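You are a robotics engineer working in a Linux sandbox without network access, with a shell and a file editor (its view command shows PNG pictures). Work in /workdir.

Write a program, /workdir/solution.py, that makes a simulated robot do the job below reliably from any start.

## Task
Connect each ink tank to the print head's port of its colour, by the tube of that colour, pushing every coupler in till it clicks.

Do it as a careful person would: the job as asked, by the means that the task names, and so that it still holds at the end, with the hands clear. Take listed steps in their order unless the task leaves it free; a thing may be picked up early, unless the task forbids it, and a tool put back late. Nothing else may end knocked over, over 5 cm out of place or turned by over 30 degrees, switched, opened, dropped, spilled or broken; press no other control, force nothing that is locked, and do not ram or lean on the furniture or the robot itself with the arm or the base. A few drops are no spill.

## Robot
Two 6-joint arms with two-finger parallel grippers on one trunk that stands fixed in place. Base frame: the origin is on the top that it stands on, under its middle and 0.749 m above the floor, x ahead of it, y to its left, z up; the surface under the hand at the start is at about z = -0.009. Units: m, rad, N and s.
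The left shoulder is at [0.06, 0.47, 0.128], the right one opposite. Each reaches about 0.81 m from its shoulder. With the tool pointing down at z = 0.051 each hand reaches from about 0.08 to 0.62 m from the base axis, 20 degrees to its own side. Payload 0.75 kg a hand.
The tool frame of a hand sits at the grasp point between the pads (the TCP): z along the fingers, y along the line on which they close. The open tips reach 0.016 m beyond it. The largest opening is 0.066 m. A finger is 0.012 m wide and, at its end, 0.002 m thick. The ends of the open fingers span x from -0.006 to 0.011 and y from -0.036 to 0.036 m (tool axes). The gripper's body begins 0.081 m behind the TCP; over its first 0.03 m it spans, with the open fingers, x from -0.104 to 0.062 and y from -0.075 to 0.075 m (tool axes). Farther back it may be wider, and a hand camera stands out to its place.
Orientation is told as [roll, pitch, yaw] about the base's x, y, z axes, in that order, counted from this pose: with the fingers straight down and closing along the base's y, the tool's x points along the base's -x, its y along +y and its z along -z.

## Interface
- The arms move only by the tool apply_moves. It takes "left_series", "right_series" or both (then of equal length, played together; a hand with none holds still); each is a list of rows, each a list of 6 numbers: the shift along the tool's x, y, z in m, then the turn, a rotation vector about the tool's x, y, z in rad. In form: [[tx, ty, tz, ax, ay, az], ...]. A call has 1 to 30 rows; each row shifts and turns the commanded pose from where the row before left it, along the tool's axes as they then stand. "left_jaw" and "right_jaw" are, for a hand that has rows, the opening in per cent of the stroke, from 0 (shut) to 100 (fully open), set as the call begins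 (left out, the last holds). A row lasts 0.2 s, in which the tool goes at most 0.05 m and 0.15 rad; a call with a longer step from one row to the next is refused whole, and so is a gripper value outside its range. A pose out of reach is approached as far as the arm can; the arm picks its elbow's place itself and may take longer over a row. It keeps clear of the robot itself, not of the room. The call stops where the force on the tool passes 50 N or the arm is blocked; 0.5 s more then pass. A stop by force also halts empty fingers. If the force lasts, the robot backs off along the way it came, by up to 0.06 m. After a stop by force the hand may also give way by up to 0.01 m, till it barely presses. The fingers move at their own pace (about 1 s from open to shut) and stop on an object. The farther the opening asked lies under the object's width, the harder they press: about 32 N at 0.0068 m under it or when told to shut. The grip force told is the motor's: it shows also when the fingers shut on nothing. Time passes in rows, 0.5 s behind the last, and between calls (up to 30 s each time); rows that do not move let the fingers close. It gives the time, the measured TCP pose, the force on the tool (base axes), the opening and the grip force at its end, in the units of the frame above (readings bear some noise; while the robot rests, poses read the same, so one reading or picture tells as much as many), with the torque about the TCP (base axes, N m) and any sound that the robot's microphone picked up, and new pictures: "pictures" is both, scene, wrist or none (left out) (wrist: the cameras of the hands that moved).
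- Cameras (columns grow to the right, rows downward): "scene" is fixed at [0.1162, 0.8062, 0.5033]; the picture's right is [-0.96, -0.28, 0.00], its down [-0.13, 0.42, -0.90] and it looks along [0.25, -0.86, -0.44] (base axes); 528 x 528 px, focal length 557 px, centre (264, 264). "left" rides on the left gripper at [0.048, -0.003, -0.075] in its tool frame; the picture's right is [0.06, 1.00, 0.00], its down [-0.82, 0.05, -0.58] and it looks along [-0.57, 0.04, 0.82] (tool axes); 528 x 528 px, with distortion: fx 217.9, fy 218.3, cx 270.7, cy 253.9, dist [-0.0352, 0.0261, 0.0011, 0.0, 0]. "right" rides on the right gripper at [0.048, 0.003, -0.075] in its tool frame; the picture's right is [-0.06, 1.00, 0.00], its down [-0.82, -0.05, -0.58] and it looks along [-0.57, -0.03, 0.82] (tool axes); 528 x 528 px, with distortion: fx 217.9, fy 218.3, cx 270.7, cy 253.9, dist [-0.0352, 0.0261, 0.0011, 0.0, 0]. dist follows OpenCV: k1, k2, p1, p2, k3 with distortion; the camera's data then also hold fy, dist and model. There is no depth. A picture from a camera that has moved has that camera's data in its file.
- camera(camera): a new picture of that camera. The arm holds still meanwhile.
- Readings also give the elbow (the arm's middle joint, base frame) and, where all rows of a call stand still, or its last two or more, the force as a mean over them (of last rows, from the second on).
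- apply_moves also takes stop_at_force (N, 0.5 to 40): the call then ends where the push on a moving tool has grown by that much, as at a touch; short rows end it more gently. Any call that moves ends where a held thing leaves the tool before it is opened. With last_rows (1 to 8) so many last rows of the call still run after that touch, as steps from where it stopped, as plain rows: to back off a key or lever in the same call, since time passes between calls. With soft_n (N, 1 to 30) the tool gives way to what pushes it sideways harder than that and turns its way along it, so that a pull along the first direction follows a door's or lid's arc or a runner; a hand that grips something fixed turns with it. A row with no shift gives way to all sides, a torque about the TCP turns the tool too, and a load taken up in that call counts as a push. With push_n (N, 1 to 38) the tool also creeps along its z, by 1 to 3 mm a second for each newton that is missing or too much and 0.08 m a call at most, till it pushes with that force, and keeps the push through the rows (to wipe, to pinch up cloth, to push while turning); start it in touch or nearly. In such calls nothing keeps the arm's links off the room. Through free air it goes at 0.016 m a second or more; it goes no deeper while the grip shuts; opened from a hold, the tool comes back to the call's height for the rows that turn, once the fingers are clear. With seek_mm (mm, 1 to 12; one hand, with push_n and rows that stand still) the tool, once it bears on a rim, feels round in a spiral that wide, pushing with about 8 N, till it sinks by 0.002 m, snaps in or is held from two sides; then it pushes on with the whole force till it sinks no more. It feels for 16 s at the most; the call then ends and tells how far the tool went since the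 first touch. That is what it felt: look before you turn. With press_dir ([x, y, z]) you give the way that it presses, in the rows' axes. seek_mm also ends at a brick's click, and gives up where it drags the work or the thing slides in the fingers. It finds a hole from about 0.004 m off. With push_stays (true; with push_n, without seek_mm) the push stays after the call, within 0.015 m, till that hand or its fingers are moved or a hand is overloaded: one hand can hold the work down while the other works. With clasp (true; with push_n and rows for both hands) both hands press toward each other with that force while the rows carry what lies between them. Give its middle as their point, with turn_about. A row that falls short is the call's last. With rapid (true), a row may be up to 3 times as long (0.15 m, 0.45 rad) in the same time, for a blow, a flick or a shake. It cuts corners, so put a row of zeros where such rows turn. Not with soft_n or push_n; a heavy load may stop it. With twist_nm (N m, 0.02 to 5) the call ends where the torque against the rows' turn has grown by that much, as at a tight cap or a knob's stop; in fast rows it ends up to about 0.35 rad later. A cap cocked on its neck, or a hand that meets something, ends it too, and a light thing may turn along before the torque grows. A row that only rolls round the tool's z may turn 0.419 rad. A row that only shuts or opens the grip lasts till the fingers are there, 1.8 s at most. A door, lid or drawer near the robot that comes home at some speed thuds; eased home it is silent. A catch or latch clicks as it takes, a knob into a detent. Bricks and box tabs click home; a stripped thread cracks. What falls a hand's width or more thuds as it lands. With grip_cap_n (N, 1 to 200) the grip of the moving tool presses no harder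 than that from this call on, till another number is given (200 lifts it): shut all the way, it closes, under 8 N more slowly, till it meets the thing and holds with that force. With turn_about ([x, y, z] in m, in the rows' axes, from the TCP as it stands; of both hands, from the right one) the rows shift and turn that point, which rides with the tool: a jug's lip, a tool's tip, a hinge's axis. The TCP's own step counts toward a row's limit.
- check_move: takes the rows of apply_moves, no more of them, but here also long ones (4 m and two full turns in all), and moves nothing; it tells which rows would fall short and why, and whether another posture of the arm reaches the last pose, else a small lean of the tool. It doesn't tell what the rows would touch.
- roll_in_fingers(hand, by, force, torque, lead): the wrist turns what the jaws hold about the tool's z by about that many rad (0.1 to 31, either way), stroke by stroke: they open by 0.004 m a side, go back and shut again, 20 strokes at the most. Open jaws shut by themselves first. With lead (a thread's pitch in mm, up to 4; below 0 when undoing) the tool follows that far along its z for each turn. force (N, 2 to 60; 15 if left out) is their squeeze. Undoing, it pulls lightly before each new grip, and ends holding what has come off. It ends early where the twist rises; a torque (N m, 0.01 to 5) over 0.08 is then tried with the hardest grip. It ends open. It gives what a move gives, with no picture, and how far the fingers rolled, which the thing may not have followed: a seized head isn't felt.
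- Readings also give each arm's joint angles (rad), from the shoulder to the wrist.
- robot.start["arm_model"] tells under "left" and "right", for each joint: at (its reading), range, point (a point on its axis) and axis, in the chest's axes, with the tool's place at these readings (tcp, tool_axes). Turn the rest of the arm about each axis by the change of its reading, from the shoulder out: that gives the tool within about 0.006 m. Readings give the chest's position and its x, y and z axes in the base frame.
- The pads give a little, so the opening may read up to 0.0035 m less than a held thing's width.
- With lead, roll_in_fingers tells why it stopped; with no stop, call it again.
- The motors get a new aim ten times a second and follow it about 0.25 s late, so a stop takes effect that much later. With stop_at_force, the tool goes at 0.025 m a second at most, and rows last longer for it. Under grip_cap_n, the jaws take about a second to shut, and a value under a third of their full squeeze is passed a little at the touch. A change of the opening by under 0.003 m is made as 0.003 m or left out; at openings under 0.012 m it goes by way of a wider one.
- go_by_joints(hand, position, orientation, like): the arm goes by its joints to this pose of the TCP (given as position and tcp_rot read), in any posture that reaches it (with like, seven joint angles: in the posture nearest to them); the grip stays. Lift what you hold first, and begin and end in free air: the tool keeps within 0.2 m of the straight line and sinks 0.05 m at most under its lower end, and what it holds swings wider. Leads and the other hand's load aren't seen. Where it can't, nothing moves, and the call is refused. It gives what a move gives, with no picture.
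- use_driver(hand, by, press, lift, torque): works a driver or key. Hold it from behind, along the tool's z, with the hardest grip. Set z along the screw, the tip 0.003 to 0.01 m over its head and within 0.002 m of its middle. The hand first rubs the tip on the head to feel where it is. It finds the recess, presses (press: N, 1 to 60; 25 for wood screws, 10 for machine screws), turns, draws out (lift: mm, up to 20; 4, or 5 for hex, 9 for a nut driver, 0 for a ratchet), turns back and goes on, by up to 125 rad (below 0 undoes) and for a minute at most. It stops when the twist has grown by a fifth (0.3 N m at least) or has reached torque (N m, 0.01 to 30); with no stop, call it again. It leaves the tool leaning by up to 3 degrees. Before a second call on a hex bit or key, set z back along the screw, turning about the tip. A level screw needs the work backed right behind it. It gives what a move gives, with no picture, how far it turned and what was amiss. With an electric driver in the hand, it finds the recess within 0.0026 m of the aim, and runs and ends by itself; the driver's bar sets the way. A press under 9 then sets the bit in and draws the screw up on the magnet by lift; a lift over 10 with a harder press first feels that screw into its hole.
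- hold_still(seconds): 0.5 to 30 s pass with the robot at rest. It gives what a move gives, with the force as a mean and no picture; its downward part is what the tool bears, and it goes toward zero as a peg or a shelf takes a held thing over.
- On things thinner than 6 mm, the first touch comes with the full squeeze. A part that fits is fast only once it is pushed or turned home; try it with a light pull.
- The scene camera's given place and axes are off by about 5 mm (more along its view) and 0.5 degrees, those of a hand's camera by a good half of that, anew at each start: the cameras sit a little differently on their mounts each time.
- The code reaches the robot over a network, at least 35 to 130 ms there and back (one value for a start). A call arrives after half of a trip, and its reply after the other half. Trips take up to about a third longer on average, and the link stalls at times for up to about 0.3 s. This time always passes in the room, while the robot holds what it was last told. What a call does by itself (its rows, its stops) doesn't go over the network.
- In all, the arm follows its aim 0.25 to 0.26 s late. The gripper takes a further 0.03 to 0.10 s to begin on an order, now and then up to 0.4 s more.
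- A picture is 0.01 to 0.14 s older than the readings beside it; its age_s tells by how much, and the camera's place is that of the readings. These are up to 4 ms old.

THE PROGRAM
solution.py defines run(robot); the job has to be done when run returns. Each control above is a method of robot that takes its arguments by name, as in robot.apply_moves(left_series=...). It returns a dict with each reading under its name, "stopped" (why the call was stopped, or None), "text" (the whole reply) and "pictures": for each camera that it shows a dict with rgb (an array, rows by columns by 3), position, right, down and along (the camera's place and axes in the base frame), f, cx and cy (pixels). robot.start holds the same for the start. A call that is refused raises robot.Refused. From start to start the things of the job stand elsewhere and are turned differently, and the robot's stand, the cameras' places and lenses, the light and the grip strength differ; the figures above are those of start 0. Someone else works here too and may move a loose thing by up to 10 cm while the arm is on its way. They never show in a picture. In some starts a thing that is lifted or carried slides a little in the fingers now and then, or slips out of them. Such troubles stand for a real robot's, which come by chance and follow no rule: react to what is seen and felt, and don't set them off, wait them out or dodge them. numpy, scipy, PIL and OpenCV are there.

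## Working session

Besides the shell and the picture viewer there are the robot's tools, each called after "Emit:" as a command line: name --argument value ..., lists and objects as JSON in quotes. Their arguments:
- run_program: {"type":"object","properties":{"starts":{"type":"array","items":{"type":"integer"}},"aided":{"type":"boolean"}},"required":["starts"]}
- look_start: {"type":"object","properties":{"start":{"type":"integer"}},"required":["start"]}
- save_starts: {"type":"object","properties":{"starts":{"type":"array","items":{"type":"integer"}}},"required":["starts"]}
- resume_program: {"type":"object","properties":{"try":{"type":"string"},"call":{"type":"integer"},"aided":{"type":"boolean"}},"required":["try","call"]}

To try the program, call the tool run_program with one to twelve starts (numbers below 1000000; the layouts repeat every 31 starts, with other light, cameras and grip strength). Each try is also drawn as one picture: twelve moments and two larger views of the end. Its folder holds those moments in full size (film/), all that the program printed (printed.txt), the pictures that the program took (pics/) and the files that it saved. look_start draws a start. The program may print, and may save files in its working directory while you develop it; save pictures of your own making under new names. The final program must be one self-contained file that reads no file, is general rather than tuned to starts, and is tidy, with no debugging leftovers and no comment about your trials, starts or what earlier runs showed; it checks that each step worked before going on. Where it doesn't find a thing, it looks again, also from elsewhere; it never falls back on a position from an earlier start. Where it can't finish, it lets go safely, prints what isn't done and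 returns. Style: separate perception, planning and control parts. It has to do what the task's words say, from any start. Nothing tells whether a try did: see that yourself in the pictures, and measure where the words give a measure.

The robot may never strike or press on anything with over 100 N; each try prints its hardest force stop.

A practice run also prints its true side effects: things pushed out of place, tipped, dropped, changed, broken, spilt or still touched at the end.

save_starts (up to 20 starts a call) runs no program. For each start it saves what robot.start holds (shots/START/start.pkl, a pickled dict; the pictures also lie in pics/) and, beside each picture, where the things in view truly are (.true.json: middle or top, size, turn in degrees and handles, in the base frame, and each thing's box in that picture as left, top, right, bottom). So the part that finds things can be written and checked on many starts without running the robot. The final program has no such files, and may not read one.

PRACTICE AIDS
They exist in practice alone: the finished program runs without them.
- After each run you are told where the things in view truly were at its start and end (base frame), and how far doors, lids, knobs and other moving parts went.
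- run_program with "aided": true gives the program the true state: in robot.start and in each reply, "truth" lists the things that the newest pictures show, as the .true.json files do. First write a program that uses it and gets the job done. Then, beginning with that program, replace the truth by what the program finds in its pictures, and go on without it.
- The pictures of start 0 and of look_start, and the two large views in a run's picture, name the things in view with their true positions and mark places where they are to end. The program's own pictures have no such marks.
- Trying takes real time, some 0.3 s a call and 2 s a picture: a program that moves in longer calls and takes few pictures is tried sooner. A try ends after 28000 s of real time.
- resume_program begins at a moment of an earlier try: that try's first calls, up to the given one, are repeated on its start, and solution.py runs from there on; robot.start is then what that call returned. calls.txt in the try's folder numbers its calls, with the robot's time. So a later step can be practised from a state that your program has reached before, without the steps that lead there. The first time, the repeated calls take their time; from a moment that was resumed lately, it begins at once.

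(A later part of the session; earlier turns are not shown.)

```bash
cd /workdir && cat src/40_planning.py
```

```text
# ------------------------------------------------------------------ planning

PAD = np.array([0.004, 0.0, 0.009])
FINGER_EDGE = np.array([-0.004, 0.0, 0.012])
GRIP_GAP = 0.024
COLLAR_GAP = 0.007
HOVER = 0.04
CARRY_HEIGHT = 0.09
STANDOFF = 0.022


def box_edges(low, high, spacing=0.012):
    corners = [np.array(corner) for corner in itertools.product(*zip(low, high))]
    return np.vstack([np.linspace(a, b, 2 + int(np.linalg.norm(a - b) / spacing))
                      for a, b in itertools.combinations(corners, 2) if np.count_nonzero(a != b) == 1])


HAND_BODY = np.vstack([
    box_edges([-0.021, -0.076, -0.100], [0.021, 0.076, -0.075]),   # rail
    box_edges([0.020, -0.011, -0.093], [0.062, 0.011, -0.075]),    # camera
    box_edges([-0.112, -0.027, -0.138], [-0.065, 0.027, -0.098]),  # bracket
    box_edges([-0.040, -0.040, -0.220], [0.040, 0.040, -0.130])])  # wrist


def hand_points(gap, held=None):
    """Points on the hand's edges, and on a held coupler, in the tool's axes."""
    points = [HAND_BODY]
    for sign, (tip, root) in itertools.product((-1, 1), ((-0.002, -0.029), (0.009, 0.029))):
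        knee = np.array([root, sign * (gap / 2 + 0.027), -0.045])
        points += [np.linspace([tip, sign * (gap / 2 + 0.002), 0.016], knee, 12), knee - np.outer([0.01, 0.02], UP)]
    if held is not None:
        points.append(carry(held, box_edges(-BODY_HALF, BODY_HALF)))
        points.append(carry(held, [[BODY_HALF[0] + NOSE_LENGTH, 0, 0]]))
    return np.vstack(points)


class Room:
    """What stands on the table, as boxes: the robot's own feet, the stations, plugged couplers."""

    def __init__(self, survey=None, plugged=()):
        boxes = [(np.eye(4), [-0.05, -0.048, -0.02], [0.048, 0.048, 0.055]),
                 (np.eye(4), [-0.03, -0.03, 0.0], [0.03, 0.03, 1.0])]
        for sign in SIDES.values():
            foot = pose([0.06, 0.47 * sign, 0])
            boxes += [(foot, [-0.062, -0.062, -0.02], [0.062, 0.062, 0.085]),
                      (foot, [-0.05, -0.05, 0.0], [0.05, 0.05, 0.17])]
        for station in survey.stations if survey else ():
            half, scale = 2 * station.shape[4], survey.scale
            boxes += [(station.frame, [0, -half - 0.007, -0.06], [0.11, half + 0.007, 0.031 * scale]),
                      (station.frame, [0.02, -half, 0], [0.09, half, 0.125 * scale])]
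        boxes += [(port, [-0.04, -0.009, -0.009], [0, 0.009, 0.009]) for port in plugged]
        self.boxes = [(inverse(frame), np.array(low), np.array(high)) for frame, low, high in boxes]

    def clearances(self, points):
        """Each point's distance from the nearest box; below zero inside."""
        distances = []
        for into, low, high in self.boxes:
            local = carry(into, points)
            beyond = np.maximum(low - local, local - high)
            distances.append(np.linalg.norm(np.maximum(beyond, 0), axis=-1) + np.minimum(beyond.max(axis=-1), 0))
        return np.min(distances, axis=0)

    def in_sight(self, eye, points):
        """Whether no box stands between the eye and each point."""
        free = np.ones(len(points), bool)
        for into, low, high in self.boxes:
            start = carry(into, eye)
            crossings = (np.array([low, high])[:, None] - start) / (carry(into, points) - start + 1e-12)
            enters, leaves = crossings.min(axis=0).max(axis=1), crossings.max(axis=0).min(axis=1)
            free &= np.maximum(enters, 0) > np.minimum(leaves, 1)
        return free


@dataclass(frozen=True)
class Grip:
    """A way to take a lying coupler: `along` its body, and from behind or `backward`."""
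    tilt: float
    lean: float
    backward: bool
    along: float

    @property
    def can_plug(self):
        """Whether the fingers stay off the panel with the coupler pushed home."""
        return not self.backward and 7 * DEG < self.tilt < 33 * DEG and self.along < 0

    @property
    def gap(self):
        return GRIP_GAP + 0.008 * abs(np.sin(self.lean))

    def tool(self, coupler, rise=0.0):
        """The tool's pose with the fingertips just off the table, or `rise` farther back."""
        heading = heading_of(coupler) + np.pi * self.backward
        rotation = hand_rotation(heading, self.tilt, self.lean)
        tool = pose(carry(coupler, [self.along, 0, 0]) - rotation @ PAD, rotation)
        away = -hand_rotation(heading, 0.0, self.lean)[:, 2]
        too_low = coupler[2, 3] - 0.007 - carry(tool, hand_points(self.gap))[:, 2].min()
        return shifted(tool, away * (too_low / away[2] + rise))

    def held(self, tool, coupler):
        """The coupler in the tool's axes once the jaws have squared it up."""
        place = carry(inverse(tool), coupler[:3, 3]) * [1, 0, 1]
        return pose(place, hand_rotation(np.pi * self.backward, self.tilt).T)


def all_grips():
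    """Every grip, the handiest first."""
    grips = [Grip(tilt * DEG, lean * DEG, backward, -0.002 - 0.0004 * (20 - tilt) * (0 < tilt < 20 and not backward))
             for tilt, lean, backward in itertools.product(
                 (20, 26, 32, 40, 14, 8, 0, -12, -24), (0, -10, 10, -18, 18, -26, 26, -33, 33), (False, True))]
    return sorted(grips, key=lambda grip: (abs(grip.tilt - 20 * DEG) if grip.can_plug else 0.7 + abs(grip.tilt) / 2)
                  + 1.3 * abs(grip.lean))


def outward_heading(side, frame):
    """A coupler's heading, unwrapped around the way in which its end of the tube runs."""
    along_tube = SIDES[side] * np.pi / 2
    return along_tube + wrapped(heading_of(frame) - along_tube)


def hanging_line(port, far_port):
    """Seen from above, the half of a connected tube that is nearer to a port."""
    knots = np.vstack([carry(port, [[0, 0, 0], [-0.17, 0, 0]]), carry(far_port, [[-0.17, 0, 0], [0, 0, 0]])])
    share = np.linspace(0, 0.5, 26)[:, None]
    return ([1, 3, 3, 1] * share ** np.arange(4) * (1 - share) ** np.arange(4)[::-1]) @ knots[:, :2]


def overhang(line, places):
    """How much a hanging tube is in the way of taking things: 1 by its port, less farther out."""
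    by_port = np.linalg.norm(line - line[0], axis=1) < 0.05
    radius = np.where(by_port, 0.08, 0.045)
    distances = np.linalg.norm(np.asarray(places)[..., None, :2] - line, axis=-1)
    return np.max(np.where(by_port, 1.0, 0.3) * ramp(distances / radius, 1.0, 0.4), axis=-1)


def joint_line(start, goal):
    count = int(np.ceil(np.abs((goal - start) * [2.0, 1.8, 1.4, 1, 1, 1]).max() / 0.09))
    return list(np.linspace(start, goal, max(count, 1) + 1)[1:])


def tool_line(model, joints, goal, pace=0.02):
    """Joint angles, row by row, along a straight line to a true pose; None if out of reach."""
    path, start = [], model.true_tool(joints)
    step = step_between(start, goal)
    count = int(np.ceil(max(np.linalg.norm(step[:3]) / pace, np.linalg.norm(step[3:]) / 0.08, 1)))
    for share in np.arange(1, count + 1) / count:
        joints = model.joints_for(nudged(start, share * step), joints)
        if joints is None:
            return None
        path.append(joints)
    return path


class Planner:
    """Finds postures, grips and routes for one arm."""

    def __init__(self, model, room, table):
        self.model, self.room, self.table = model, room, table
        self.shoulder = model.points[1]
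        self.spin = np.sign(model.axes[:, 2]) * [1, 0, 0, 0, 0, 1]

    def posture(self, tool, reach=0.592):
        """Joint angles for a true pose, well inside the arm's limits, or None."""
        wrist = carry(tool, [0, 0, -0.2]) - self.shoulder
        if np.linalg.norm(wrist) > reach or np.linalg.norm(wrist[:2]) < 0.11:
            return None
        waist = np.arctan2(wrist[1], wrist[0])
        roll = wrapped(np.arctan2(-tool[0, 1], tool[1, 1]) - waist)
        joints = self.model.joints_for(tool, self.spin * [waist, 0, 0, 0, 0, roll] + [0, 0.1, 1.5, 0, 1.3, 0])
        if joints is None:
            return None
        joints = wrapped(joints)
        low, high = self.model.limits.T
        inside = np.all((joints > low + 0.1) & (joints < high - 0.1))
        return joints if inside and joints[2] > 0.42 and joints[4] > 0.3 else None

    def clearance(self, tool, gap=GRIP_GAP, held=None):
        return self.room.clearances(carry(tool, hand_points(gap, held))).min()

    def route(self, start, goal, gap, held=None):
        """Joint angles that lead up, across and down to a true pose, or None."""
        end, here = self.posture(goal), self.model.true_tool(start)
        if end is None:
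            return None
        points = hand_points(gap, held)
        needed = min(0.012, self.clearance(here, gap, held) - 0.001, self.clearance(goal, gap, held) - 0.001)
        best, best_clearance = None, needed - 0.008
        for height, *backs in itertools.product((CARRY_HEIGHT, 0.14, 0.22), (0.0, 0.05, 0.1), (0.0, 0.06)):
            vias = [self.posture(shifted(frame, [-back, 0, max(self.table + height - frame[2, 3], 0)]), 0.6)
                    for frame, back in zip((here, goal), backs)]
            vias = [own if via is None else via for via, own in zip(vias, (start, end))]
            across = joint_line(*vias)
            heights = self.model.true_tool(np.array(across))[:, 2, 3]
            if heights.min() < min(self.table + 0.07, heights[0] - 0.01, heights[-1] - 0.01):
                continue
            path = joint_line(start, vias[0]) + across + joint_line(vias[1], end)
            tools = self.model.true_tool(np.array(path))
            swept = points @ tools[:, :3, :3].transpose(0, 2, 1) + tools[:, None, :3, 3]
            clearance = self.room.clearances(swept).min()
            if clearance > needed:
                return path
            if clearance > best_clearance:
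                best, best_clearance = path, clearance
        return best

    def vantage(self, target, choices):
        """The first of (heading, tilt, distance) from which the hand can look at a place."""
        for heading, tilt, distance in choices:
            rotation = hand_rotation(heading, tilt)
            tool = pose(target - rotation @ [0.1 * distance + 0.005, 0, distance], rotation)
            open_view = self.room.in_sight(carry(tool, self.model.mount[:3, 3]), target[None])[0]
            roomy = np.linalg.norm((carry(tool, [0, 0, -0.2]) - self.shoulder)[:2]) > 0.16
            if open_view and roomy and self.clearance(tool, FULL_GAP) > 0.03 and self.posture(tool) is not None:
                return tool
        return None

    def table_vantage(self, place, attempt=0):
        outward = np.arctan2(*(place - self.shoulder)[1::-1])
        turns = np.roll([0, 50, -50, 100, -100, 150, -150], -attempt) * DEG
        return self.vantage(place, [(outward + angle, tilt * DEG, distance) for distance, angle, tilt in
                                    itertools.product((0.15, 0.22), turns, (5, 20, -12, 35))])

    def panel_vantage(self, frame, angle, distance, aside=0.0):
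        tilts = (48, 38, 28) if distance > 0.05 else (24, 34, 44)
        return self.vantage(carry(frame, [-0.05, aside, 0.01]),
                            [(heading_of(frame) + angle * share, tilt * DEG, distance * farther)
                             for share, farther, tilt in itertools.product((1, 0.5, 0, -0.5), (1, 1.4), tilts)])

    def port_roll(self, port, held, scale):
        """The port's frame, rolled about its axis as little as the arm needs, or None."""
        for reach, angle in itertools.product((0.57, 0.59), (0, 8, -8, 16, -16, 24, -24, 32, -32)):
            rolled = port @ pose(rotation=turn([angle * DEG, 0, 0]))
            near, home = (tool_at_port(rolled, held, scale, depth) for depth in (-STANDOFF, NOSE_LENGTH * scale))
            if self.clearance(home, 0.016) > -0.001 and all(self.posture(t, reach) is not None for t in (near, home)):
                return rolled
        return None

    def turns_freely(self, tool, coupler, goal_tool, goal):
        """Whether the wrist can take a coupler to its goal without looping the tube."""
        start, end = self.posture(tool, 0.6), self.posture(goal_tool)
        if start is None or end is None:
            return False
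        turned = outward_heading(self.model.side, goal) - outward_heading(self.model.side, coupler)
        return abs((end - start) @ self.spin - turned) < np.pi

    def can_plug(self, tool, held, port, scale):
        rolled = self.port_roll(port, held, scale)
        return rolled is not None and self.turns_freely(tool, tool @ held, tool_at_port(rolled, held, scale, 0.0), port)

    def can_take(self, grip, coupler, margin):
        tools = [grip.tool(coupler, rise) for rise in (0.0, HOVER / 2, HOVER)]
        if min(self.clearance(tool, grip.gap) for tool in tools) < margin:
            return False
        low, high = self.posture(tools[0]), self.posture(tools[2])
        return low is not None and high is not None and np.abs(high - low).max() < 1

    def handy_spots(self, coupler, clutter, lines, anchor, least_move):
        """Poses on the open table where a coupler is easy to take, the nearest and barest first."""
        sign = SIDES[self.model.side]
        steps = np.arange(-8, 9) * 0.025
        places = coupler[:3, 3] + [[x, y, 0] for x in steps for y in steps if np.hypot(x, y) >= least_move]
        places[:, 2] = self.table + BODY_HALF[2]
        radius = np.linalg.norm((places - self.shoulder)[:, :2], axis=1)
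        good = (radius > 0.2) & (radius < 0.47) & (places[:, 0] > 0.1) & (self.room.clearances(places) > 0.1)
        good &= (places[:, 0] < 0.42) & (sign * places[:, 1] < 0.48) & (np.linalg.norm(places, axis=1) > 0.2)
        if anchor is not None:
            good &= np.linalg.norm(places - anchor, axis=1) < max(np.linalg.norm(coupler[:3, 3] - anchor), 0.38)
        spots = []
        for place, heading in itertools.product(places[good], sign * np.radians([40, 60, 80])):
            if abs(heading - np.arctan2(*(place - self.shoulder)[1::-1])) < 135 * DEG:
                spots.append(level_pose(place, heading))
        if not spots:
            return []
        patch = [[x, y, -0.004] for x in np.arange(-0.03, 0.031, 0.005) for y in np.arange(-0.02, 0.021, 0.005)]
        covered = clutter(np.array([carry(spot, patch) for spot in spots]))
        costs = [np.linalg.norm(spot[:3, 3] - coupler[:3, 3]) + 0.05 * abs(heading_of(spot) - sign * np.pi / 2)
                 + 0.2 * max(overhang(line, spot[:3, 3]) for line in lines) for spot in spots]
        return [spots[index] for index in np.argsort(costs + 0.1 * covered.max(axis=1) + 0.5 * covered.mean(axis=1))[:40]]

    def spot_for(self, tool, held, spots):
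        """The tool's pose for laying a held coupler on the first spot that suits, or None."""
        for spot in spots:
            goal = spot @ inverse(held)
            lowest = carry(goal, hand_points(GRIP_GAP))[:, 2].min()
            goal = shifted(goal, UP * max(self.table + 0.001 - lowest, 0))
            if self.clearance(goal) > 0.01 and self.turns_freely(tool, tool @ held, goal, spot):
                return goal
        return None

    def grips(self, coupler, spots, port, scale):
        """Grips that take a coupler to its port, if one is given, or else to a handier spot; the best first."""
        offered = set()
        for margin, direct, grip in itertools.product((0.005, 0.0), (True, False), all_grips()):
            if grip in offered or (direct and not (port is not None and grip.can_plug)):
                continue
            if self.can_take(grip, coupler, margin):
                tool = grip.tool(coupler)
                held = grip.held(tool, coupler)
                if self.can_plug(tool, held, port, scale) if direct else self.spot_for(tool, held, spots) is not None:
                    offered.add(grip)
                    yield grip

    def tube_grips(self, piece, spots):
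        """Grips that take a piece of tube to one of the spots."""
        for backward, tilt in itertools.product((False, True), (0, 12, -12, 24)):
            grip = Grip(tilt * DEG, 0.0, backward, 0.0)
            tool = grip.tool(piece)
            if self.can_take(grip, piece, 0.005) and self.spot_for(tool, grip.held(tool, piece), spots) is not None:
                yield grip


def held_by_collar(tilt, scale):
    """A coupler in the tool's axes when the fingers' front edges bear on the back of its body."""
    return pose(FINGER_EDGE, hand_rotation(0.0, tilt).T) @ pose([scale * BODY_HALF[0], 0, 0])


def nose_of(held, scale):
    return held @ pose([scale * (BODY_HALF[0] + NOSE_LENGTH), 0, 0])


def tool_at_port(port, held, scale, depth):
    """The tool's pose that puts a held coupler's nose so deep into a port."""
    return port @ pose([depth, 0, 0]) @ inverse(nose_of(held, scale))
```

```bash
cd /workdir && cat src/20_perception.py
```

```text
# ---------------------------------------------------------------- perception

def ramp(values, low, high):
    return np.clip((values - low) / (high - low), 0.0, 1.0)


def sample(image, pixels):
    """Interpolated image values at (column, row) places; zero outside."""
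    flat = np.clip(pixels, -9, 9999).reshape(-1, 2).astype(np.float32)
    grid = np.vstack([flat, np.zeros((-len(flat) % 512, 2), np.float32)]).reshape(-1, 512, 2)
    values = cv2.remap(image, grid, None, cv2.INTER_LINEAR)
    return values.ravel()[:len(flat)].reshape(pixels.shape[:-1])


class View:
    """A hand camera's picture, with the posture that it was taken in."""

    def __init__(self, model, picture, joints, gap):
        self.model, self.joints, self.gap = model, joints, gap
        self.rgb = cv2.GaussianBlur(picture["rgb"].astype(np.float32), (0, 0), 0.6)
        self.focal = np.array([picture["f"], picture.get("fy", picture["f"])])
        self.centre = np.array([picture["cx"], picture["cy"]])
        self.distortion = np.array(picture.get("dist", np.zeros(5)), float)
        self.maps = {}
        self.place()
        self.table = self._table_colour()

    def place(self):
        """Takes the poses from the arm's present calibration."""
        self.tool = self.model.true_tool(self.joints)
        self.camera = self.model.camera(self.joints)
        self.free = self._beside_fingers()

    def _distort(self, plane):
        k1, k2, p1, p2, k3 = self.distortion
        x, y = plane[..., 0], plane[..., 1]
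        r2 = x * x + y * y
        gain = 1 + r2 * (k1 + r2 * (k2 + r2 * k3))
        return np.stack([x * gain + 2 * p1 * x * y + p2 * (r2 + 2 * x * x),
                         y * gain + 2 * p2 * x * y + p1 * (r2 + 2 * y * y)], axis=-1)

    def local(self, points):
        return (points - self.camera[:3, 3]) @ self.camera[:3, :3]

    def project(self, points):
        local = self.local(points)
        plane = np.clip(local[..., :2] / np.maximum(local[..., 2:], 1e-4), -3, 3)
        return self._distort(plane) * self.focal + self.centre

    def rays(self, pixels):
        """Directions through pixels, of unit depth."""
        seen = (np.asarray(pixels, float) - self.centre) / self.focal
        plane = seen.copy()
        for _ in range(8):
            plane -= 0.8 * (self._distort(plane) - seen)
        return np.concatenate([plane, np.ones_like(plane[..., :1])], axis=-1) @ self.camera[:3, :3].T

    def on_level(self, pixels, height):
        """Where the pixels' rays meet a level plane, and at what depth."""
        rays = self.rays(pixels)
        depth = (height - self.camera[2, 3]) / np.minimum(rays[..., 2], -1e-3)
        return self.camera[:3, 3] + rays * depth[..., None], depth

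    def shows(self, points):
        return sample(self.free, self.project(points)) > 0.99

    def _beside_fingers(self):
        free = np.zeros(self.rgb.shape[:2], np.uint8)
        free[3:460, 3:-3] = 1
        for sign in (-1, 1):
            finger = np.array([[0.0105, 0, 0.016], [-0.0005, 0, 0.015], [-0.009, 0, -0.057]])
            edge = self.project(carry(self.tool, finger + [0, sign * (self.gap / 2 - 0.001), 0]))
            outward = 600 * np.sign(edge[2, 0] - edge[0, 0])
            rest = [edge[2] + [0, 300], edge[2] + [outward, 300], edge[0] + [outward, 25]]
            cv2.fillPoly(free, [np.vstack([edge, rest]).round().astype(np.int32)], 0)
        return free.astype(np.float32)

    def _table_colour(self):
        rows, columns = np.mgrid[10:190:6, 40:490:6]
        places, _ = self.on_level(np.stack([columns, rows], axis=-1), 0.0)
        bare = (np.abs(places[..., 0] - 0.25) < 0.2) & (np.abs(places[..., 1]) < 0.4)
        colours = self.rgb[rows, columns]
        return np.maximum(np.median(colours[bare] if bare.sum() > 100 else colours.reshape(-1, 3), axis=0), 10)

    def strength(self, ink):
        """A map that is linear in the picture and higher on the ink than around it."""
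        if ("strength", ink) not in self.maps:
            red, green, blue = cv2.split(self.rgb / (self.table.max() if ink == "cyan" else self.table))
            if ink == "cyan":
                strength = np.minimum(green, blue) - red
            elif ink == "magenta":
                strength = np.minimum(red, blue) - green
            elif ink == "yellow":
                strength = np.minimum(red, green) - blue
            else:
                strength = -(red + green) / 2
            self.maps["strength", ink] = strength
        return self.maps["strength", ink]

    def _darkness(self, ground):
        value = self.rgb.max(axis=2) / self.table.max()
        value /= np.maximum(cv2.blur(cv2.dilate(np.minimum(value, 1.0), np.ones((41, 41))), (21, 21)), 0.6)
        plain = 1 - cv2.dilate(self.foreign("black"), np.ones((3, 3)))
        dark = plain * ramp(value / ground, 0.72, 0.52) * ramp(np.ptp(self.rgb, axis=2) / self.table.max(), 0.25, 0.15)
        glare = np.minimum(cv2.morphologyEx(dark, cv2.MORPH_CLOSE, np.ones((21, 21))), ramp(value, 0.88, 0.74))
        return np.maximum(dark, plain * glare)

    def likeness(self, ink, strict=False):
        """A map from 0 to 1 of how much each pixel looks like the ink; if `strict`, no shadow passes for black."""
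        key = "likeness", ink, strict and ink == "black"
        if key not in self.maps:
            if ink == "black":
                likeness = self._darkness(0.6 if strict else 1.0)
            else:
                scale = self.table.max() if ink == "cyan" else self.table
                likeness = ramp(self.strength(ink) / ((self.rgb / scale).max(axis=2) + 0.1), 0.1, 0.25)
            self.maps[key] = likeness.astype(np.float32)
        return self.maps[key]

    def foreign(self, ink):
        """A map from 0 to 1 of how much each pixel looks like any other ink."""
        return np.max([self.likeness(other, strict=True) for other in INKS if other != ink], axis=0)

    def whiteness(self):
        """A map from 0 to 1 of small white patches, such as a coupler's collar."""
        if "whiteness" not in self.maps:
            red, green, blue = cv2.split(self.rgb / self.table)
            contrast = cv2.morphologyEx(blue, cv2.MORPH_TOPHAT, np.ones((25, 25))) / (blue + 0.01)
            self.maps["whiteness"] = ramp(contrast, 0.08, 0.2) * ramp(np.minimum(red, green), 0.5, 0.7)
        return self.maps["whiteness"]

    def clutter(self, points, own_ink):
        """How much each point seems covered by another ink; a little where it is unseen."""
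        return np.where(self.shows(points), sample(self.foreign(own_ink), self.project(points)), 0.15)


def find_edges(strength, pixels, normals, reach):
    """Along each normal: how far off the map falls most steeply, and by how much."""
    offsets = np.arange(-reach - 1.5, reach + 1.51, 0.5)
    profiles = sample(strength, pixels[:, None] + offsets[None, :, None] * normals[:, None])
    falls = profiles[:, :-4] - profiles[:, 4:]
    places = offsets[2:-2]
    best = 1 + np.argmax((falls * (1 - 0.3 * (places / reach) ** 2))[:, 1:-1], axis=1)
    before, peak, after = (falls[np.arange(len(falls)), best + k] for k in (-1, 0, 1))
    between = np.clip((after - before) / np.maximum(2 * (2 * peak - before - after), 1e-6), -1, 1)
    return places[best] + 0.5 * between, peak


@dataclass
class Fit:
    """A shape's pose in a picture; `support` is the share of its outline that was found."""
    frame: np.ndarray
    support: float
    seen: int
    error: float
    merit: float = 0.0


def fit_outline(view, strength, outline, guess, spread, reaches, least_fall, expected=None):
    """Moves a shape till its outline lies on the edges of a map.

    `outline(frame)` gives points on the shape's visible rim and their outward
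    directions. The pose is drawn toward `expected`, within `spread` on each axis.
    """
    expected = guess if expected is None else expected
    state = step_between(expected, guess)
    stiffness = np.diag(1 / np.square(spread))
    for reach in reaches:
        frame = nudged(expected, state)
        points, along, outward = outline(frame)
        if len(points) < 8:
            return Fit(frame, 0.0, len(points), np.inf)
        pixels = view.project(carry(frame, points))
        normals = unit(view.project(carry(frame, points + 1e-4 * along)) - pixels) @ [[0, 1], [-1, 0]]
        away = view.project(carry(frame, points + 1e-4 * outward)) - pixels
        normals *= np.sign(np.sum(normals * away, axis=1))[:, None]
        offsets, falls = find_edges(strength, pixels, normals, reach)
        trust = ramp(falls, least_fall, max(1.5 * least_fall, 0.5 * np.percentile(falls, 75)))
        edges = pixels + offsets[:, None] * normals

        def misses(trial):
            return np.sum((view.project(carry(nudged(expected, trial), points)) - edges) * normals, axis=1)

        slopes = np.array([(misses(state + 1e-6 * axis) + offsets) / 1e-6 for axis in np.eye(6)]).T
        for tolerance in (reach, reach / 2, reach / 3, reach / 4):
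            miss = misses(state)
            weights = trust / (1 + (miss / tolerance) ** 2) / 0.5 ** 2
            normal = slopes.T @ (slopes * weights[:, None]) + stiffness
            state = state - np.linalg.solve(normal, slopes.T @ (weights * miss) + stiffness @ state)
    miss = misses(state)
    found = (trust > 0.3) & (np.abs(miss) < 1.0)
    error = np.sqrt(np.mean(miss[found] ** 2)) if found.any() else np.inf
    DRAW.append((view, edges, found, miss))  # dev
    return Fit(nudged(expected, state), found.mean(), int(found.sum()), error)


def sight_passes(eye, points, centres, radius):
    """Whether the line of sight to each point comes within a radius of any centre."""
    sight = unit(points - eye)
    offsets = centres - eye
    distances2 = np.sum(offsets ** 2, axis=1) - (sight @ offsets.T) ** 2
    return (distances2 < np.square(radius)).any(axis=1)


def coupler_outline(view, frame, scale, held=False):
    """The rim of a coupler's body as the camera sees it, and the foot of its collar."""
    eye = carry(inverse(frame), view.camera[:3, 3]) / scale
    inner = BODY_HALF - BODY_ROUNDING
    rim = []
    for axis, signs in itertools.product(range(3), itertools.product((-1, 1), repeat=2)):
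        across = [k for k in range(3) if k != axis]
        to_eye = eye[across] - inner[across] * signs
        cosine = min(BODY_ROUNDING / np.linalg.norm(to_eye), 1.0)
        for way in (-1, 1):
            normal = cosine * unit(to_eye) + way * np.sqrt(1 - cosine ** 2) * unit(to_eye)[::-1] * [1, -1]
            if (normal * signs).min() >= 0:
                for place in np.linspace(-0.9, 0.9, 12 if axis == 0 else 8):
                    point, outward = np.zeros(3), np.zeros(3)
                    point[axis], point[across] = place * inner[axis], inner[across] * signs + BODY_ROUNDING * normal
                    outward[across] = normal
                    rim.append([point, np.eye(3)[axis], outward])
    rim = np.array(rim).reshape(-1, 3, 3)
    for way, length, radius in ((-1, 2 * COLLAR_LENGTH, COLLAR_RADIUS), (1, NOSE_LENGTH, NOSE_RADIUS)):
        centres = way * np.outer(BODY_HALF[0] + np.linspace(0.001, length, 8), [1, 0, 0])
        rim = rim[~sight_passes(eye, rim[:, 0], centres, radius + 0.0003)]
    if eye[0] < -BODY_HALF[0] - 0.5 * np.linalg.norm(eye[1:]):
        for angle in np.arctan2(eye[2], eye[1]) + np.linspace(-1.4, 1.4, 14):
            spoke = np.array([0, np.cos(angle), np.sin(angle)])
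            foot = [COLLAR_RADIUS * spoke - [BODY_HALF[0], 0, 0], [0, -spoke[2], spoke[1]], -spoke]
            rim = np.concatenate([rim, [foot]])
    if not held and len(rim):
        rim = rim[view.shows(carry(frame, scale * rim[:, 0] + 0.002 * rim[:, 2]))]
    return scale * rim[:, 0], rim[:, 1], rim[:, 2]


def fit_coupler(view, ink, guess, scale, spread, held=False, hidden=None, roll=0.0, expected=None):
    """Fits the outline of a coupler that is rolled in its frame, but for the parts on a map of `hidden` pixels."""
    rolled = turn([roll, 0, 0])

    def outline(frame):
        rim = [part @ rolled.T for part in coupler_outline(view, frame @ pose(rotation=rolled), scale, held)]
        if hidden is None or not len(rim[0]):
            return rim
        visible = sample(hidden, view.project(carry(frame, rim[0] + 0.002 * rim[2]))) < 0.7
        return [part[visible] for part in rim]

    reaches = (6, 4, 2, 2) if held else (5, 3, 2, 2)
    return fit_outline(view, view.strength(ink), outline, guess, spread, reaches, 0.04, expected)


def fit_lying_coupler(view, ink, guess, scale, doubt, hidden):
    """Fits a coupler that lies flat or, twisted by its tube, on an edge."""
    spread = [0.02, 0.02, doubt, 4 * DEG, 3 * DEG, 20 * DEG]
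    flat = fit_coupler(view, ink, guess, scale, spread, hidden=hidden)
    if flat.support > 0.85:
        return flat
    edgewise = max((fit_coupler(view, ink, shifted(guess, 0.002 * UP), scale, spread, hidden=hidden, roll=roll * DEG)
                    for roll in (-22, 22, 45)), key=lambda fit: fit.support)
    return edgewise if edgewise.support > max(flat.support + 0.1, 0.75) else flat


def coupler_scores(view, own, hidden, places, rotations):
    """How well maps of its own and of other inks fit a coupler at each place (rows) and rotation (columns)."""
    def read(values, xs, ys, z):
        points = 0.001 * np.array([[[x, y, z] for y in ys] for x in xs])
        turned = np.einsum("hij,xyj->hxyi", rotations, points)
        return sample(values, view.project(places[:, None, None, None] + turned))

    body, cover = (read(values, (-10, 0, 10), (-5, 5), 6).mean(axis=(2, 3)) for values in (own, hidden))
    flanks = read(own + 0.5 * (1 - view.free), (-7, 7), (-17, 17), 0).mean(axis=(2, 3))
    collar = read(view.whiteness() * (1 - own - hidden) - 0.5 * own, (-18,), (0,), 3).mean(axis=(2, 3))
    tube = np.ptp(read(own + 0.4 * hidden, (-28, -35), (-6, -3, 0, 3, 6), -1), axis=3).mean(axis=2)
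    ahead = read(own, (34,), (-4, 0, 4), -1).max(axis=3).mean(axis=2)
    body += 0.8 * np.minimum(cover, body) * ramp(collar, 0.2, 0.6)
    return body - 0.6 * flanks + 0.35 * (collar - 1) + 0.4 * tube - 0.3 * ahead


def coupler_guesses(view, own, hidden, height, allowed):
    """The likeliest poses of a lying coupler."""
    mask = own + hidden * cv2.dilate(own, np.ones((11, 11))) > 0.5
    mask = cv2.morphologyEx(mask.astype(np.uint8), cv2.MORPH_CLOSE, np.ones((3, 3)))
    thickness = cv2.distanceTransform(mask, cv2.DIST_L2, 5)
    rows, columns = np.nonzero(thickness >= 2)
    places, depth = view.on_level(np.stack([columns, rows], axis=-1), height)
    radius = thickness[rows, columns] * depth / view.focal[0]
    places = places[(radius > 0.005) & (radius < 0.016) & (depth > 0) & (depth < 0.45)]
    places = places[np.unique(np.round(places[:, :2] / 0.003), axis=0, return_index=True)[1]]
    places = places[allowed(places)][:4000]
    if not len(places):
        return
    rotations = np.array([turn(UP * heading * DEG) for heading in range(0, 360, 15)])
    scores = coupler_scores(view, own, hidden, places, rotations)
    for _ in range(5):
        index, turned = np.unravel_index(scores.argmax(), scores.shape)
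        if scores.max() > 0.65:
            yield pose(places[index], rotations[turned])
        scores[np.linalg.norm(places - places[index], axis=1) < 0.025] = 0


def find_couplers(view, ink, height, scale, doubt, allowed):
    """Fits of the couplers of one ink that lie at about a height, give or take a doubt."""
    fits = []
    for strict in (False, True) if ink == "black" else (False,):
        own = view.likeness(ink, strict) * view.free
        hidden = cv2.morphologyEx(view.foreign(ink) * (view.free - own), cv2.MORPH_OPEN, np.ones((3, 3)))
        for guess in coupler_guesses(view, own, hidden, height, allowed):
            fit = fit_lying_coupler(view, ink, guess, scale, doubt, hidden)
            along = carry(fit.frame, np.outer([-0.002, 0, 0.002], [1, 0, 0]))
            score = coupler_scores(view, own, hidden, along, fit.frame[None, :3, :3]).max()
            fit.merit = fit.support * score * np.sqrt(min(fit.seen / 45, 1.0))
            level = abs(fit.frame[2, 3] - height - 0.003) < 0.011 + 3 * doubt
            if level and score > 0.8 and fit.support > 0.6 and fit.merit > 0.5:
                fits.append(fit)
    return [fit for fit in fits if not any(
        other.merit > fit.merit and np.linalg.norm((other.frame - fit.frame)[:3, 3]) < 0.045 for other in fits)]


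def resting_pose(view, fit, height):
    """A fitted coupler laid level: on the table, unless it clearly lies on something."""
    place = fit.frame[:3, 3]
    doubt = 0.15 * np.linalg.norm(view.local(place)) ** 2
    level = place[2] - doubt if place[2] - doubt > height + 0.004 else height
    return level_pose(view.on_level(view.project(place), level)[0], heading_of(fit.frame))


def find_tube(views, ink, height, allowed):
    """Straight, free pieces of a tube that lie on the table in every view that shows them."""
    steps = np.mgrid[0.03:0.5:0.002, -0.55:0.55:0.002].reshape(2, -1)
    places = np.column_stack([*steps, np.full(steps.shape[1], height)])

    def inked(points, inks):
        flat = points.reshape(-1, 3)
        shown = np.array([view.shows(flat) & allowed(view, flat) & (view.local(flat)[:, 2] < 0.3) for view in views])
        values = [np.max([sample(view.likeness(name), view.project(flat)) for name in inks], axis=0) for view in views]
        return (np.sum(shown * values, axis=0) / np.maximum(shown.sum(axis=0), 1)).reshape(points.shape[:-1])

    places = places[inked(places, [ink]) > 0.8]
    if not len(places):
        return []
    headings = np.arange(12) * 15 * DEG
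    patch = 0.001 * np.array([[[x, y, 0] for x in (-12, -6, 0, 6, 12)] for y in (0, -14, -9, 9, 14)])
    points = places[:, None, None, None] + np.array([patch @ turn(UP * heading).T for heading in headings])
    scores = inked(points[:, :, 0], [ink]).mean(axis=2) - inked(points[:, :, 1:], INKS).max(axis=(2, 3))
    return [level_pose(place, headings[row.argmax()]) for place, row in zip(places, scores) if row.max() > 0.7]


def cocked_by(gap, scale):
    """How far a coupler is rolled between the jaws, going by how wide they stand."""
    flat = 2 * scale * (BODY_HALF[1] - BODY_ROUNDING)
    widening = (gap + PAD_GIVE - 2 * scale * BODY_ROUNDING) / flat
    return np.arcsin(np.clip(widening ** 2 - 1, 0, 1)) / 2


def measure_held(view, ink, held, scale):
    """A held coupler's pose in the tool's axes, but for its roll; None if it is not where it should be."""
    spread = [0.0015, 0.001, 0.003, 1 * DEG, 6 * DEG, 1 * DEG]
    slides = ((0, 0, 0), (0, -0.004, 0), (-0.004, 0, 0), (0, 0, 0.2), (0, 0, -0.2))
    cocked = cocked_by(view.gap, scale)
    rolls = (cocked, -cocked) if cocked > 4 * DEG else (0.0,)
    expected = view.tool @ held
    fits = [fit_coupler(view, ink, nudged(expected, np.array([ahead, 0, drop, 0, pitch, 0])), scale, spread,
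                        held=True, roll=roll, expected=expected)
            for roll, (ahead, drop, pitch) in itertools.product(rolls, slides)]
    best = max(fits, key=lambda fit: fit.support - 0.2 * fit.error)
    log("    held", sd(step_between(view.tool @ held, best.frame)), "%.2f %.2f" % (best.support, best.error), dg(cocked))  # dev
    return inverse(view.tool) @ best.frame if best.support > (0.4 if ink == "black" else 0.55) else None


def is_covered(view, ink, held, scale):
    """Whether another tube is caught between the fingers above a held coupler."""
    steps = np.linspace(-0.85, 0.85, 9)
    pixels = view.project(carry(view.tool @ held, scale * BODY_HALF * [[x, y, 1] for x in steps for y in steps]))
    foreign = sample(view.foreign(ink), pixels) > 0.5
    if np.mean(foreign & (sample(view.likeness(ink), pixels) < 0.5)) > 0.14: log("    covered")  # dev
    return np.mean(foreign & (sample(view.likeness(ink), pixels) < 0.5)) > 0.14


def is_beside(view, ink, coupler):
    """Whether a tube of the ink shows where the fingers come down on a lying coupler."""
    points = carry(coupler, 0.001 * np.array([[x, y, 12] for x in (-12, -4, 4) for y in range(-16, 17, 2)]))
    return np.any(view.shows(points) & (sample(view.likeness(ink, strict=True), view.project(points)) > 0.6))


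def seating_gap(view, ink, port, scale, held=False):
    """How far a coupler of the ink stands out from its seat in a port; infinite if none is there."""
    home = port @ pose([-scale * BODY_HALF[0] - 0.0015, 0, 0])
    spread = [0.004, 0.002, 0.0001, 10 * DEG, 2 * DEG, 2 * DEG]
    fits = [fit_coupler(view, ink, home @ pose([-gap, 0, 0], turn([roll * DEG, 0, 0])), scale, spread, held=held)
            for gap, roll in itertools.product((0.0, 0.005, 0.01), (0, -25, 25))]
    best = max(fits, key=lambda fit: fit.support)
    log("    seat", ink, sd(step_between(home, best.frame)), "%.2f %.2f" % (best.support, best.error), best.seen)  # dev
    back = carry(best.frame, scale * BODY_HALF * [[-0.8, -0.6, 1], [-0.8, 0.6, 1], [-1, -0.8, 0], [-1, 0.8, 0]])
    inked = sample(view.likeness(ink), view.project(back)).mean() > 0.4
    return -step_between(home, best.frame)[0] if inked and best.support > 0.4 else np.inf


def disc_strength(view, ink):
    """A map that is high on a port's disc and low on the white panel around it."""
    channel = {"cyan": 0, "magenta": 1, "yellow": 2, "black": 1}[ink]
    return -np.ascontiguousarray(view.rgb[..., channel]) / view.table.max()


def fit_disc(view, ink, guess, scale, spread, reaches=(4, 2, 2), held=None, expected=None):
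    """Fits a port's disc, leaving out what the fingers and a held coupler hide."""
    angles = np.arange(72) * 5 * DEG
    spokes = np.stack([0 * angles, np.cos(angles), np.sin(angles)], axis=-1)

    def outline(frame):
        rim = carry(frame, (scale * DISC_RADIUS + 0.002) * spokes)
        visible = view.shows(rim)
        if held is not None:
            centres = carry(view.tool @ held, np.outer([-0.008, 0, 0.008, 0.02, 0.026], [1, 0, 0]))
            visible &= ~sight_passes(view.camera[:3, 3], rim, centres, np.array([14, 14, 14, 5, 5]) * 0.001)
        return scale * DISC_RADIUS * spokes[visible], np.cross([1, 0, 0], spokes[visible]), spokes[visible]

    return fit_outline(view, disc_strength(view, ink), outline, guess, spread, reaches, 0.05, expected)


def ink_of(colour, white):
    """Which ink a colour is, judged against the white beside it."""
    hue, saturation, value = cv2.cvtColor(np.float32([[colour / white]]), cv2.COLOR_RGB2HSV)[0, 0]
    if saturation * value < 0.25:
        return "black" if value < 0.65 else None
    centres = {"cyan": 190, "magenta": 330, "yellow": 48}
    ink = min(centres, key=lambda name: abs(wrapped((hue - centres[name]) * DEG)))
    return ink if abs(wrapped((hue - centres[ink]) * DEG)) < 42 * DEG else None


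def find_discs(view):
    """Round patches of ink on white, as (ink, place), taking each to be of a port's size."""
    darkest, brightest = view.rgb.min(axis=2), view.rgb.max(axis=2)
    angles = np.arange(24) * 15 * DEG
    found = []
    for threshold in np.geomspace(25, 200, 14):
        contours, _ = cv2.findContours((darkest < threshold).astype(np.uint8), cv2.RETR_LIST, cv2.CHAIN_APPROX_NONE)
        for contour in contours:
            if not 25 < len(contour) < 400:
                continue
            centre, axes, slant = cv2.fitEllipse(contour)
            if not min(axes) > max(7, 0.35 * max(axes)):
                continue
            shape = turn(UP * slant * DEG)[:2, :2] * (np.array(axes) / 2)
            radii = np.linalg.norm((contour[:, 0] - centre) @ np.linalg.inv(shape).T, axis=1)
            if np.std(radii) * min(axes) / 2 > 0.35 + 0.01 * min(axes):
                continue
            ring = np.stack([np.cos(angles), np.sin(angles)], axis=-1) @ shape.T
            if sample(view.free, centre + 1.2 * ring).min() < 0.5:
                continue
            inside, outside = (np.array([np.median(sample(layer, centre + size * ring))
                                         for layer in cv2.split(view.rgb)]) for size in (0.6, 1.25))
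            ink = ink_of(inside, np.maximum(outside, 1))
            hole = sample(brightest, centre + 0.1 * ring).min() / max(inside.max(), 1)
            if ink and outside.min() > 0.55 * outside.max() and (hole < 0.75 or ink == "black"):
                rays = unit(view.rays(centre + ring))
                width = np.linalg.norm(rays[:12] - rays[12:], axis=1).max()
                found.append((ink, np.array(centre), unit(rays.mean(axis=0)) * 2 * DISC_RADIUS / width))
    discs = []
    while found:
        ink, centre, _ = found[0]
        same = [np.linalg.norm(other[1] - centre) < 3 and other[0] == ink for other in found]
        offsets = [other[2] for other, alike in zip(found, same) if alike]
        found = [other for other, alike in zip(found, same) if not alike]
        guess = pose(view.camera[:3, 3] + np.median(offsets, axis=0))
        if -0.06 < guess[2, 3] < 0.12 and guess[0, 3] < 0.8:
            fit = fit_disc(view, ink, guess, 1.0, [0.05, 0.05, 0.05, 1e-4, 5 * DEG, 12 * DEG])
            if fit.support > 0.8 and fit.seen > 50:
                discs.append((ink, fit.frame[:3, 3]))
    return discs


def find_rows(discs):
    """Level, evenly spaced rows of four discs, one of each ink, as dicts from ink to place."""
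    rows = []
    for places in itertools.product(*([place for name, place in discs if name == ink] for ink in INKS)):
        steps = np.diff(sorted(places, key=lambda place: place[1]), axis=0)
        ahead, aside, rise = steps.mean(axis=0)
        even = np.abs(steps - steps.mean(axis=0)).max() < 0.015
        if even and 0.028 < aside < 0.07 and abs(ahead) < 0.8 * aside and abs(rise) < 0.25 * aside:
            rows.append(dict(zip(INKS, places)))
    return rows
```

```bash
cd /workdir && cat src/30_calibration.py; cat dev/build.py dev/ed.py dev/s.py; ls src dev
```

```text
# --------------------------------------------------------------- calibration

ERROR_SPREAD = np.r_[np.array([1.5, 1.5, 1.5, 3, 2, 2]) * DEG, [0.006] * 3, 0.0025, 0.0025, 0.004, [0.4 * DEG] * 3]


@dataclass
class Station:
    """A row of ports. `shape` holds its middle, heading, spacing and the discs' scale."""
    order: list
    shape: np.ndarray

    @property
    def frame(self):
        return level_pose(self.shape[:3], self.shape[3])

    def offsets(self):
        return np.outer((np.arange(4) - 1.5) * self.shape[4], [0, 1, 0])

    def port(self, ink):
        return self.frame @ pose(self.offsets()[self.order.index(ink)])


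class Survey:
    """Solves for the arms' errors, the stations and the table from what the cameras saw.

    Landmarks are the ports' discs and the couplers at rest. A sighting is a
    landmark's place in the camera's axes, as it would be at nominal size.
    """

    def __init__(self, models):
        self.models = models
        self.general = np.array([0.0, 1.0])
        self.rows, self.marks, self.sightings = [], [], []

    @property
    def stations(self):
        """The two rows of discs that were seen most often, side by side and at a port's height."""
        counts = Counter(sighting[3] // 4 for sighting in self.sightings)
        stations = []
        for index in sorted(range(len(self.rows)), key=lambda index: -counts[index]):
            row = self.rows[index]
            if row.shape[2] < 0.11 and all(abs(row.shape[1] - other.shape[1]) > 0.15 for other in stations):
                stations.append(row)
        return stations[:2]

    @property
    def table(self):
        return self.general[0]

    @property
    def scale(self):
        return self.general[1]

    @property
    def rest_height(self):
        return self.table + self.scale * BODY_HALF[2]

    def forget_sightings(self):
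        self.marks, self.sightings = [], []

    def add_discs(self, view, discs):
        for row in find_rows(discs):
            order = sorted(INKS, key=lambda ink: row[ink][1])
            middle = np.mean(list(row.values()), axis=0)
            if all(np.linalg.norm(middle - station.shape[:3]) > 0.13 for station in self.rows):
                step = (row[order[3]] - row[order[0]]) / 3
                shape = np.r_[middle, np.arctan2(-step[0], step[1]), np.linalg.norm(step), 1.0]
                self.rows.append(Station(order, shape))
        for (ink, place), (index, station) in itertools.product(discs, enumerate(self.rows)):
            if np.linalg.norm(place - station.port(ink)[:3, 3]) < 0.06:
                self.sightings.append((view.model, view.joints, view.local(place), 4 * index + station.order.index(ink)))

    def add_coupler(self, view, ink, place):
        near = [k for k, mark in enumerate(self.marks) if mark[0] == ink and np.linalg.norm(mark[1] - place) < 0.06]
        if not near:
            near = [len(self.marks)]
            self.marks.append((ink, place.copy()))
        self.sightings.append((view.model, view.joints, view.local(place) / self.scale, -1 - near[-1]))

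    def _misses(self):
        """For each sighting, its miss in bearing and in range, in standard deviations."""
        places = np.vstack([carry(station.frame, station.offsets()) for station in self.rows]
                           + [mark[1] for mark in self.marks[::-1]])
        scales = np.r_[np.repeat([station.shape[5] for station in self.rows], 4), [self.scale] * len(self.marks)]
        owners, joints, seen, landmarks = self._columns
        cameras = np.zeros((len(seen), 4, 4))
        for model in self.models:
            cameras[owners == model] = model.camera(joints[owners == model])
        local = np.einsum("nij,ni->nj", cameras[:, :3, :3], places[landmarks] - cameras[:, :3, 3])
        distance = np.linalg.norm(seen, axis=1)
        bearing = (unit(local) - unit(seen)) / (0.0012 + np.where(landmarks < 0, 0.0002, 0) / distance)[:, None]
        size = np.where(landmarks < 0, BODY_HALF[1], DISC_RADIUS)
        ranging = np.log(np.linalg.norm(local, axis=1) / (distance * scales[landmarks])) / (0.001 * distance / size)
        return np.column_stack([bearing, ranging])

    def _residuals(self):
        def softened(misses):
            return (misses / (1 + np.sum(misses ** 2, axis=1, keepdims=True) / 4) ** 0.28).ravel()

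        resting = np.array([mark[1][2] - self.rest_height for mark in self.marks]).reshape(-1, 1) / 0.0005
        return np.concatenate([softened(self._misses()), softened(resting), (self.general - [0, 1]) / [0.01, 0.03],
                               [(station.shape[5] - 1) / 0.05 for station in self.rows],
                               *(model.errors / ERROR_SPREAD for model in self.models)])

    def solve(self):
        if not self.sightings:
            return
        self._columns = [np.array(column) for column in zip(*self.sightings)]
        blocks = ([self.general] + [model.errors for model in self.models]
                  + [station.shape for station in self.rows] + [mark[1] for mark in self.marks])
        ends = np.cumsum([len(block) for block in blocks])

        def residuals(values):
            for block, part in zip(blocks, np.split(values, ends)):
                block[:] = part
            return self._residuals()

        residuals(least_squares(residuals, np.concatenate(blocks), x_scale=0.01, ftol=1e-4, max_nfev=25).x)
import sys,glob
fs=sorted(glob.glob('/workdir/src/*.py'))
if sys.argv[1:]==['final']:
    out=''.join(l for f in fs for l in open(f) if not l.rstrip().endswith('# dev'))
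else:
    out=''.join(open(f).read() for f in fs[:1]+['/workdir/dev/devlib.py']+fs[1:]+sys.argv[1:])
compile(out,'solution.py','exec');open('/workdir/solution.py','w').write(out);print(len(out.splitlines()),'lines')
def sub(f,a,b,end=None):
    import glob
    f=glob.glob('/workdir/src/%s*'%f)[0]
    s=open(f).read()
    assert s.count(a)==1,(s.count(a),a)
    i=s.index(a); j=i+len(a) if end is None else (len(s) if end=='' else s.index(end,i))
    open(f,'w').write(s[:i]+b+s[j:])
# one line per run: what happened on each work_on
import sys,glob,re
for d in sorted(glob.glob('/workdir/runs/%s_*'%sys.argv[1]),key=lambda d:int(d.split('start')[-1])):
    T=open(d+'/log.txt').read().split('\n== ');out=[]
    for b in T[1:]:
        m=re.match(r"\('(\w)\w*', '(\w)",b);s=m[1]+m[2]
        n=b.count('    touch');fl=''
        if n!=1:fl+='x%d'%n if n else ''
        if 'no grip' in b:fl+='G'
        elif '    grip' not in b:fl+='F'
        elif '    down' not in b:fl+='H'
        elif '    held' not in b:fl+='T'
        if b.count('    down')>1:fl+='2'
        if '    tug' in b:fl+='U'
        if 'aside' in b:fl+='A'
        if 'crowded' in b:fl+='c'
        if 'covered' in b:fl+='C'
        if 'behind' in b:fl+='B'
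        if 'set down' in b:fl+='D'
        if 'no route' in b:fl+='R'
        if 'stopped' in b:fl+='!'
        if 'pop' in b:fl+='P'
        if 'left the' in b or 'slip' in b:fl+='S'
        out.append(s+(':'+fl if fl else ''))
    print(d.split('start')[-1],' '.join(out))
dev:
an1.py
an2.py
an3.py
an4.py
an5.py
b.py
build.py
cal007.pkl
camerr.py
col.py
crop.py
devlib.py
ed.py
ev.py
ev1.py
evm.sh
evv.py
fing.py
g.py
helds.pkl
kin.py
lib0.py
load.py
m.py
m1.py
m10.py
m2.py
m3.py
m4.py
m5.py
m6.py
m7.py
m8.py
m9.py
mont.py
mv.py
p.py
rect.py
s.py
t1.py
t10.py
t11.py
t12.py
t2.py
t3.py
t4.py
t5.py
t6.py
t7.py
t8.py
t9.py
truth.py
v.py

src:
00_head.py
10_geometry.py
20_perception.py
30_calibration.py
40_planning.py
50_control.py
60_job.py
```

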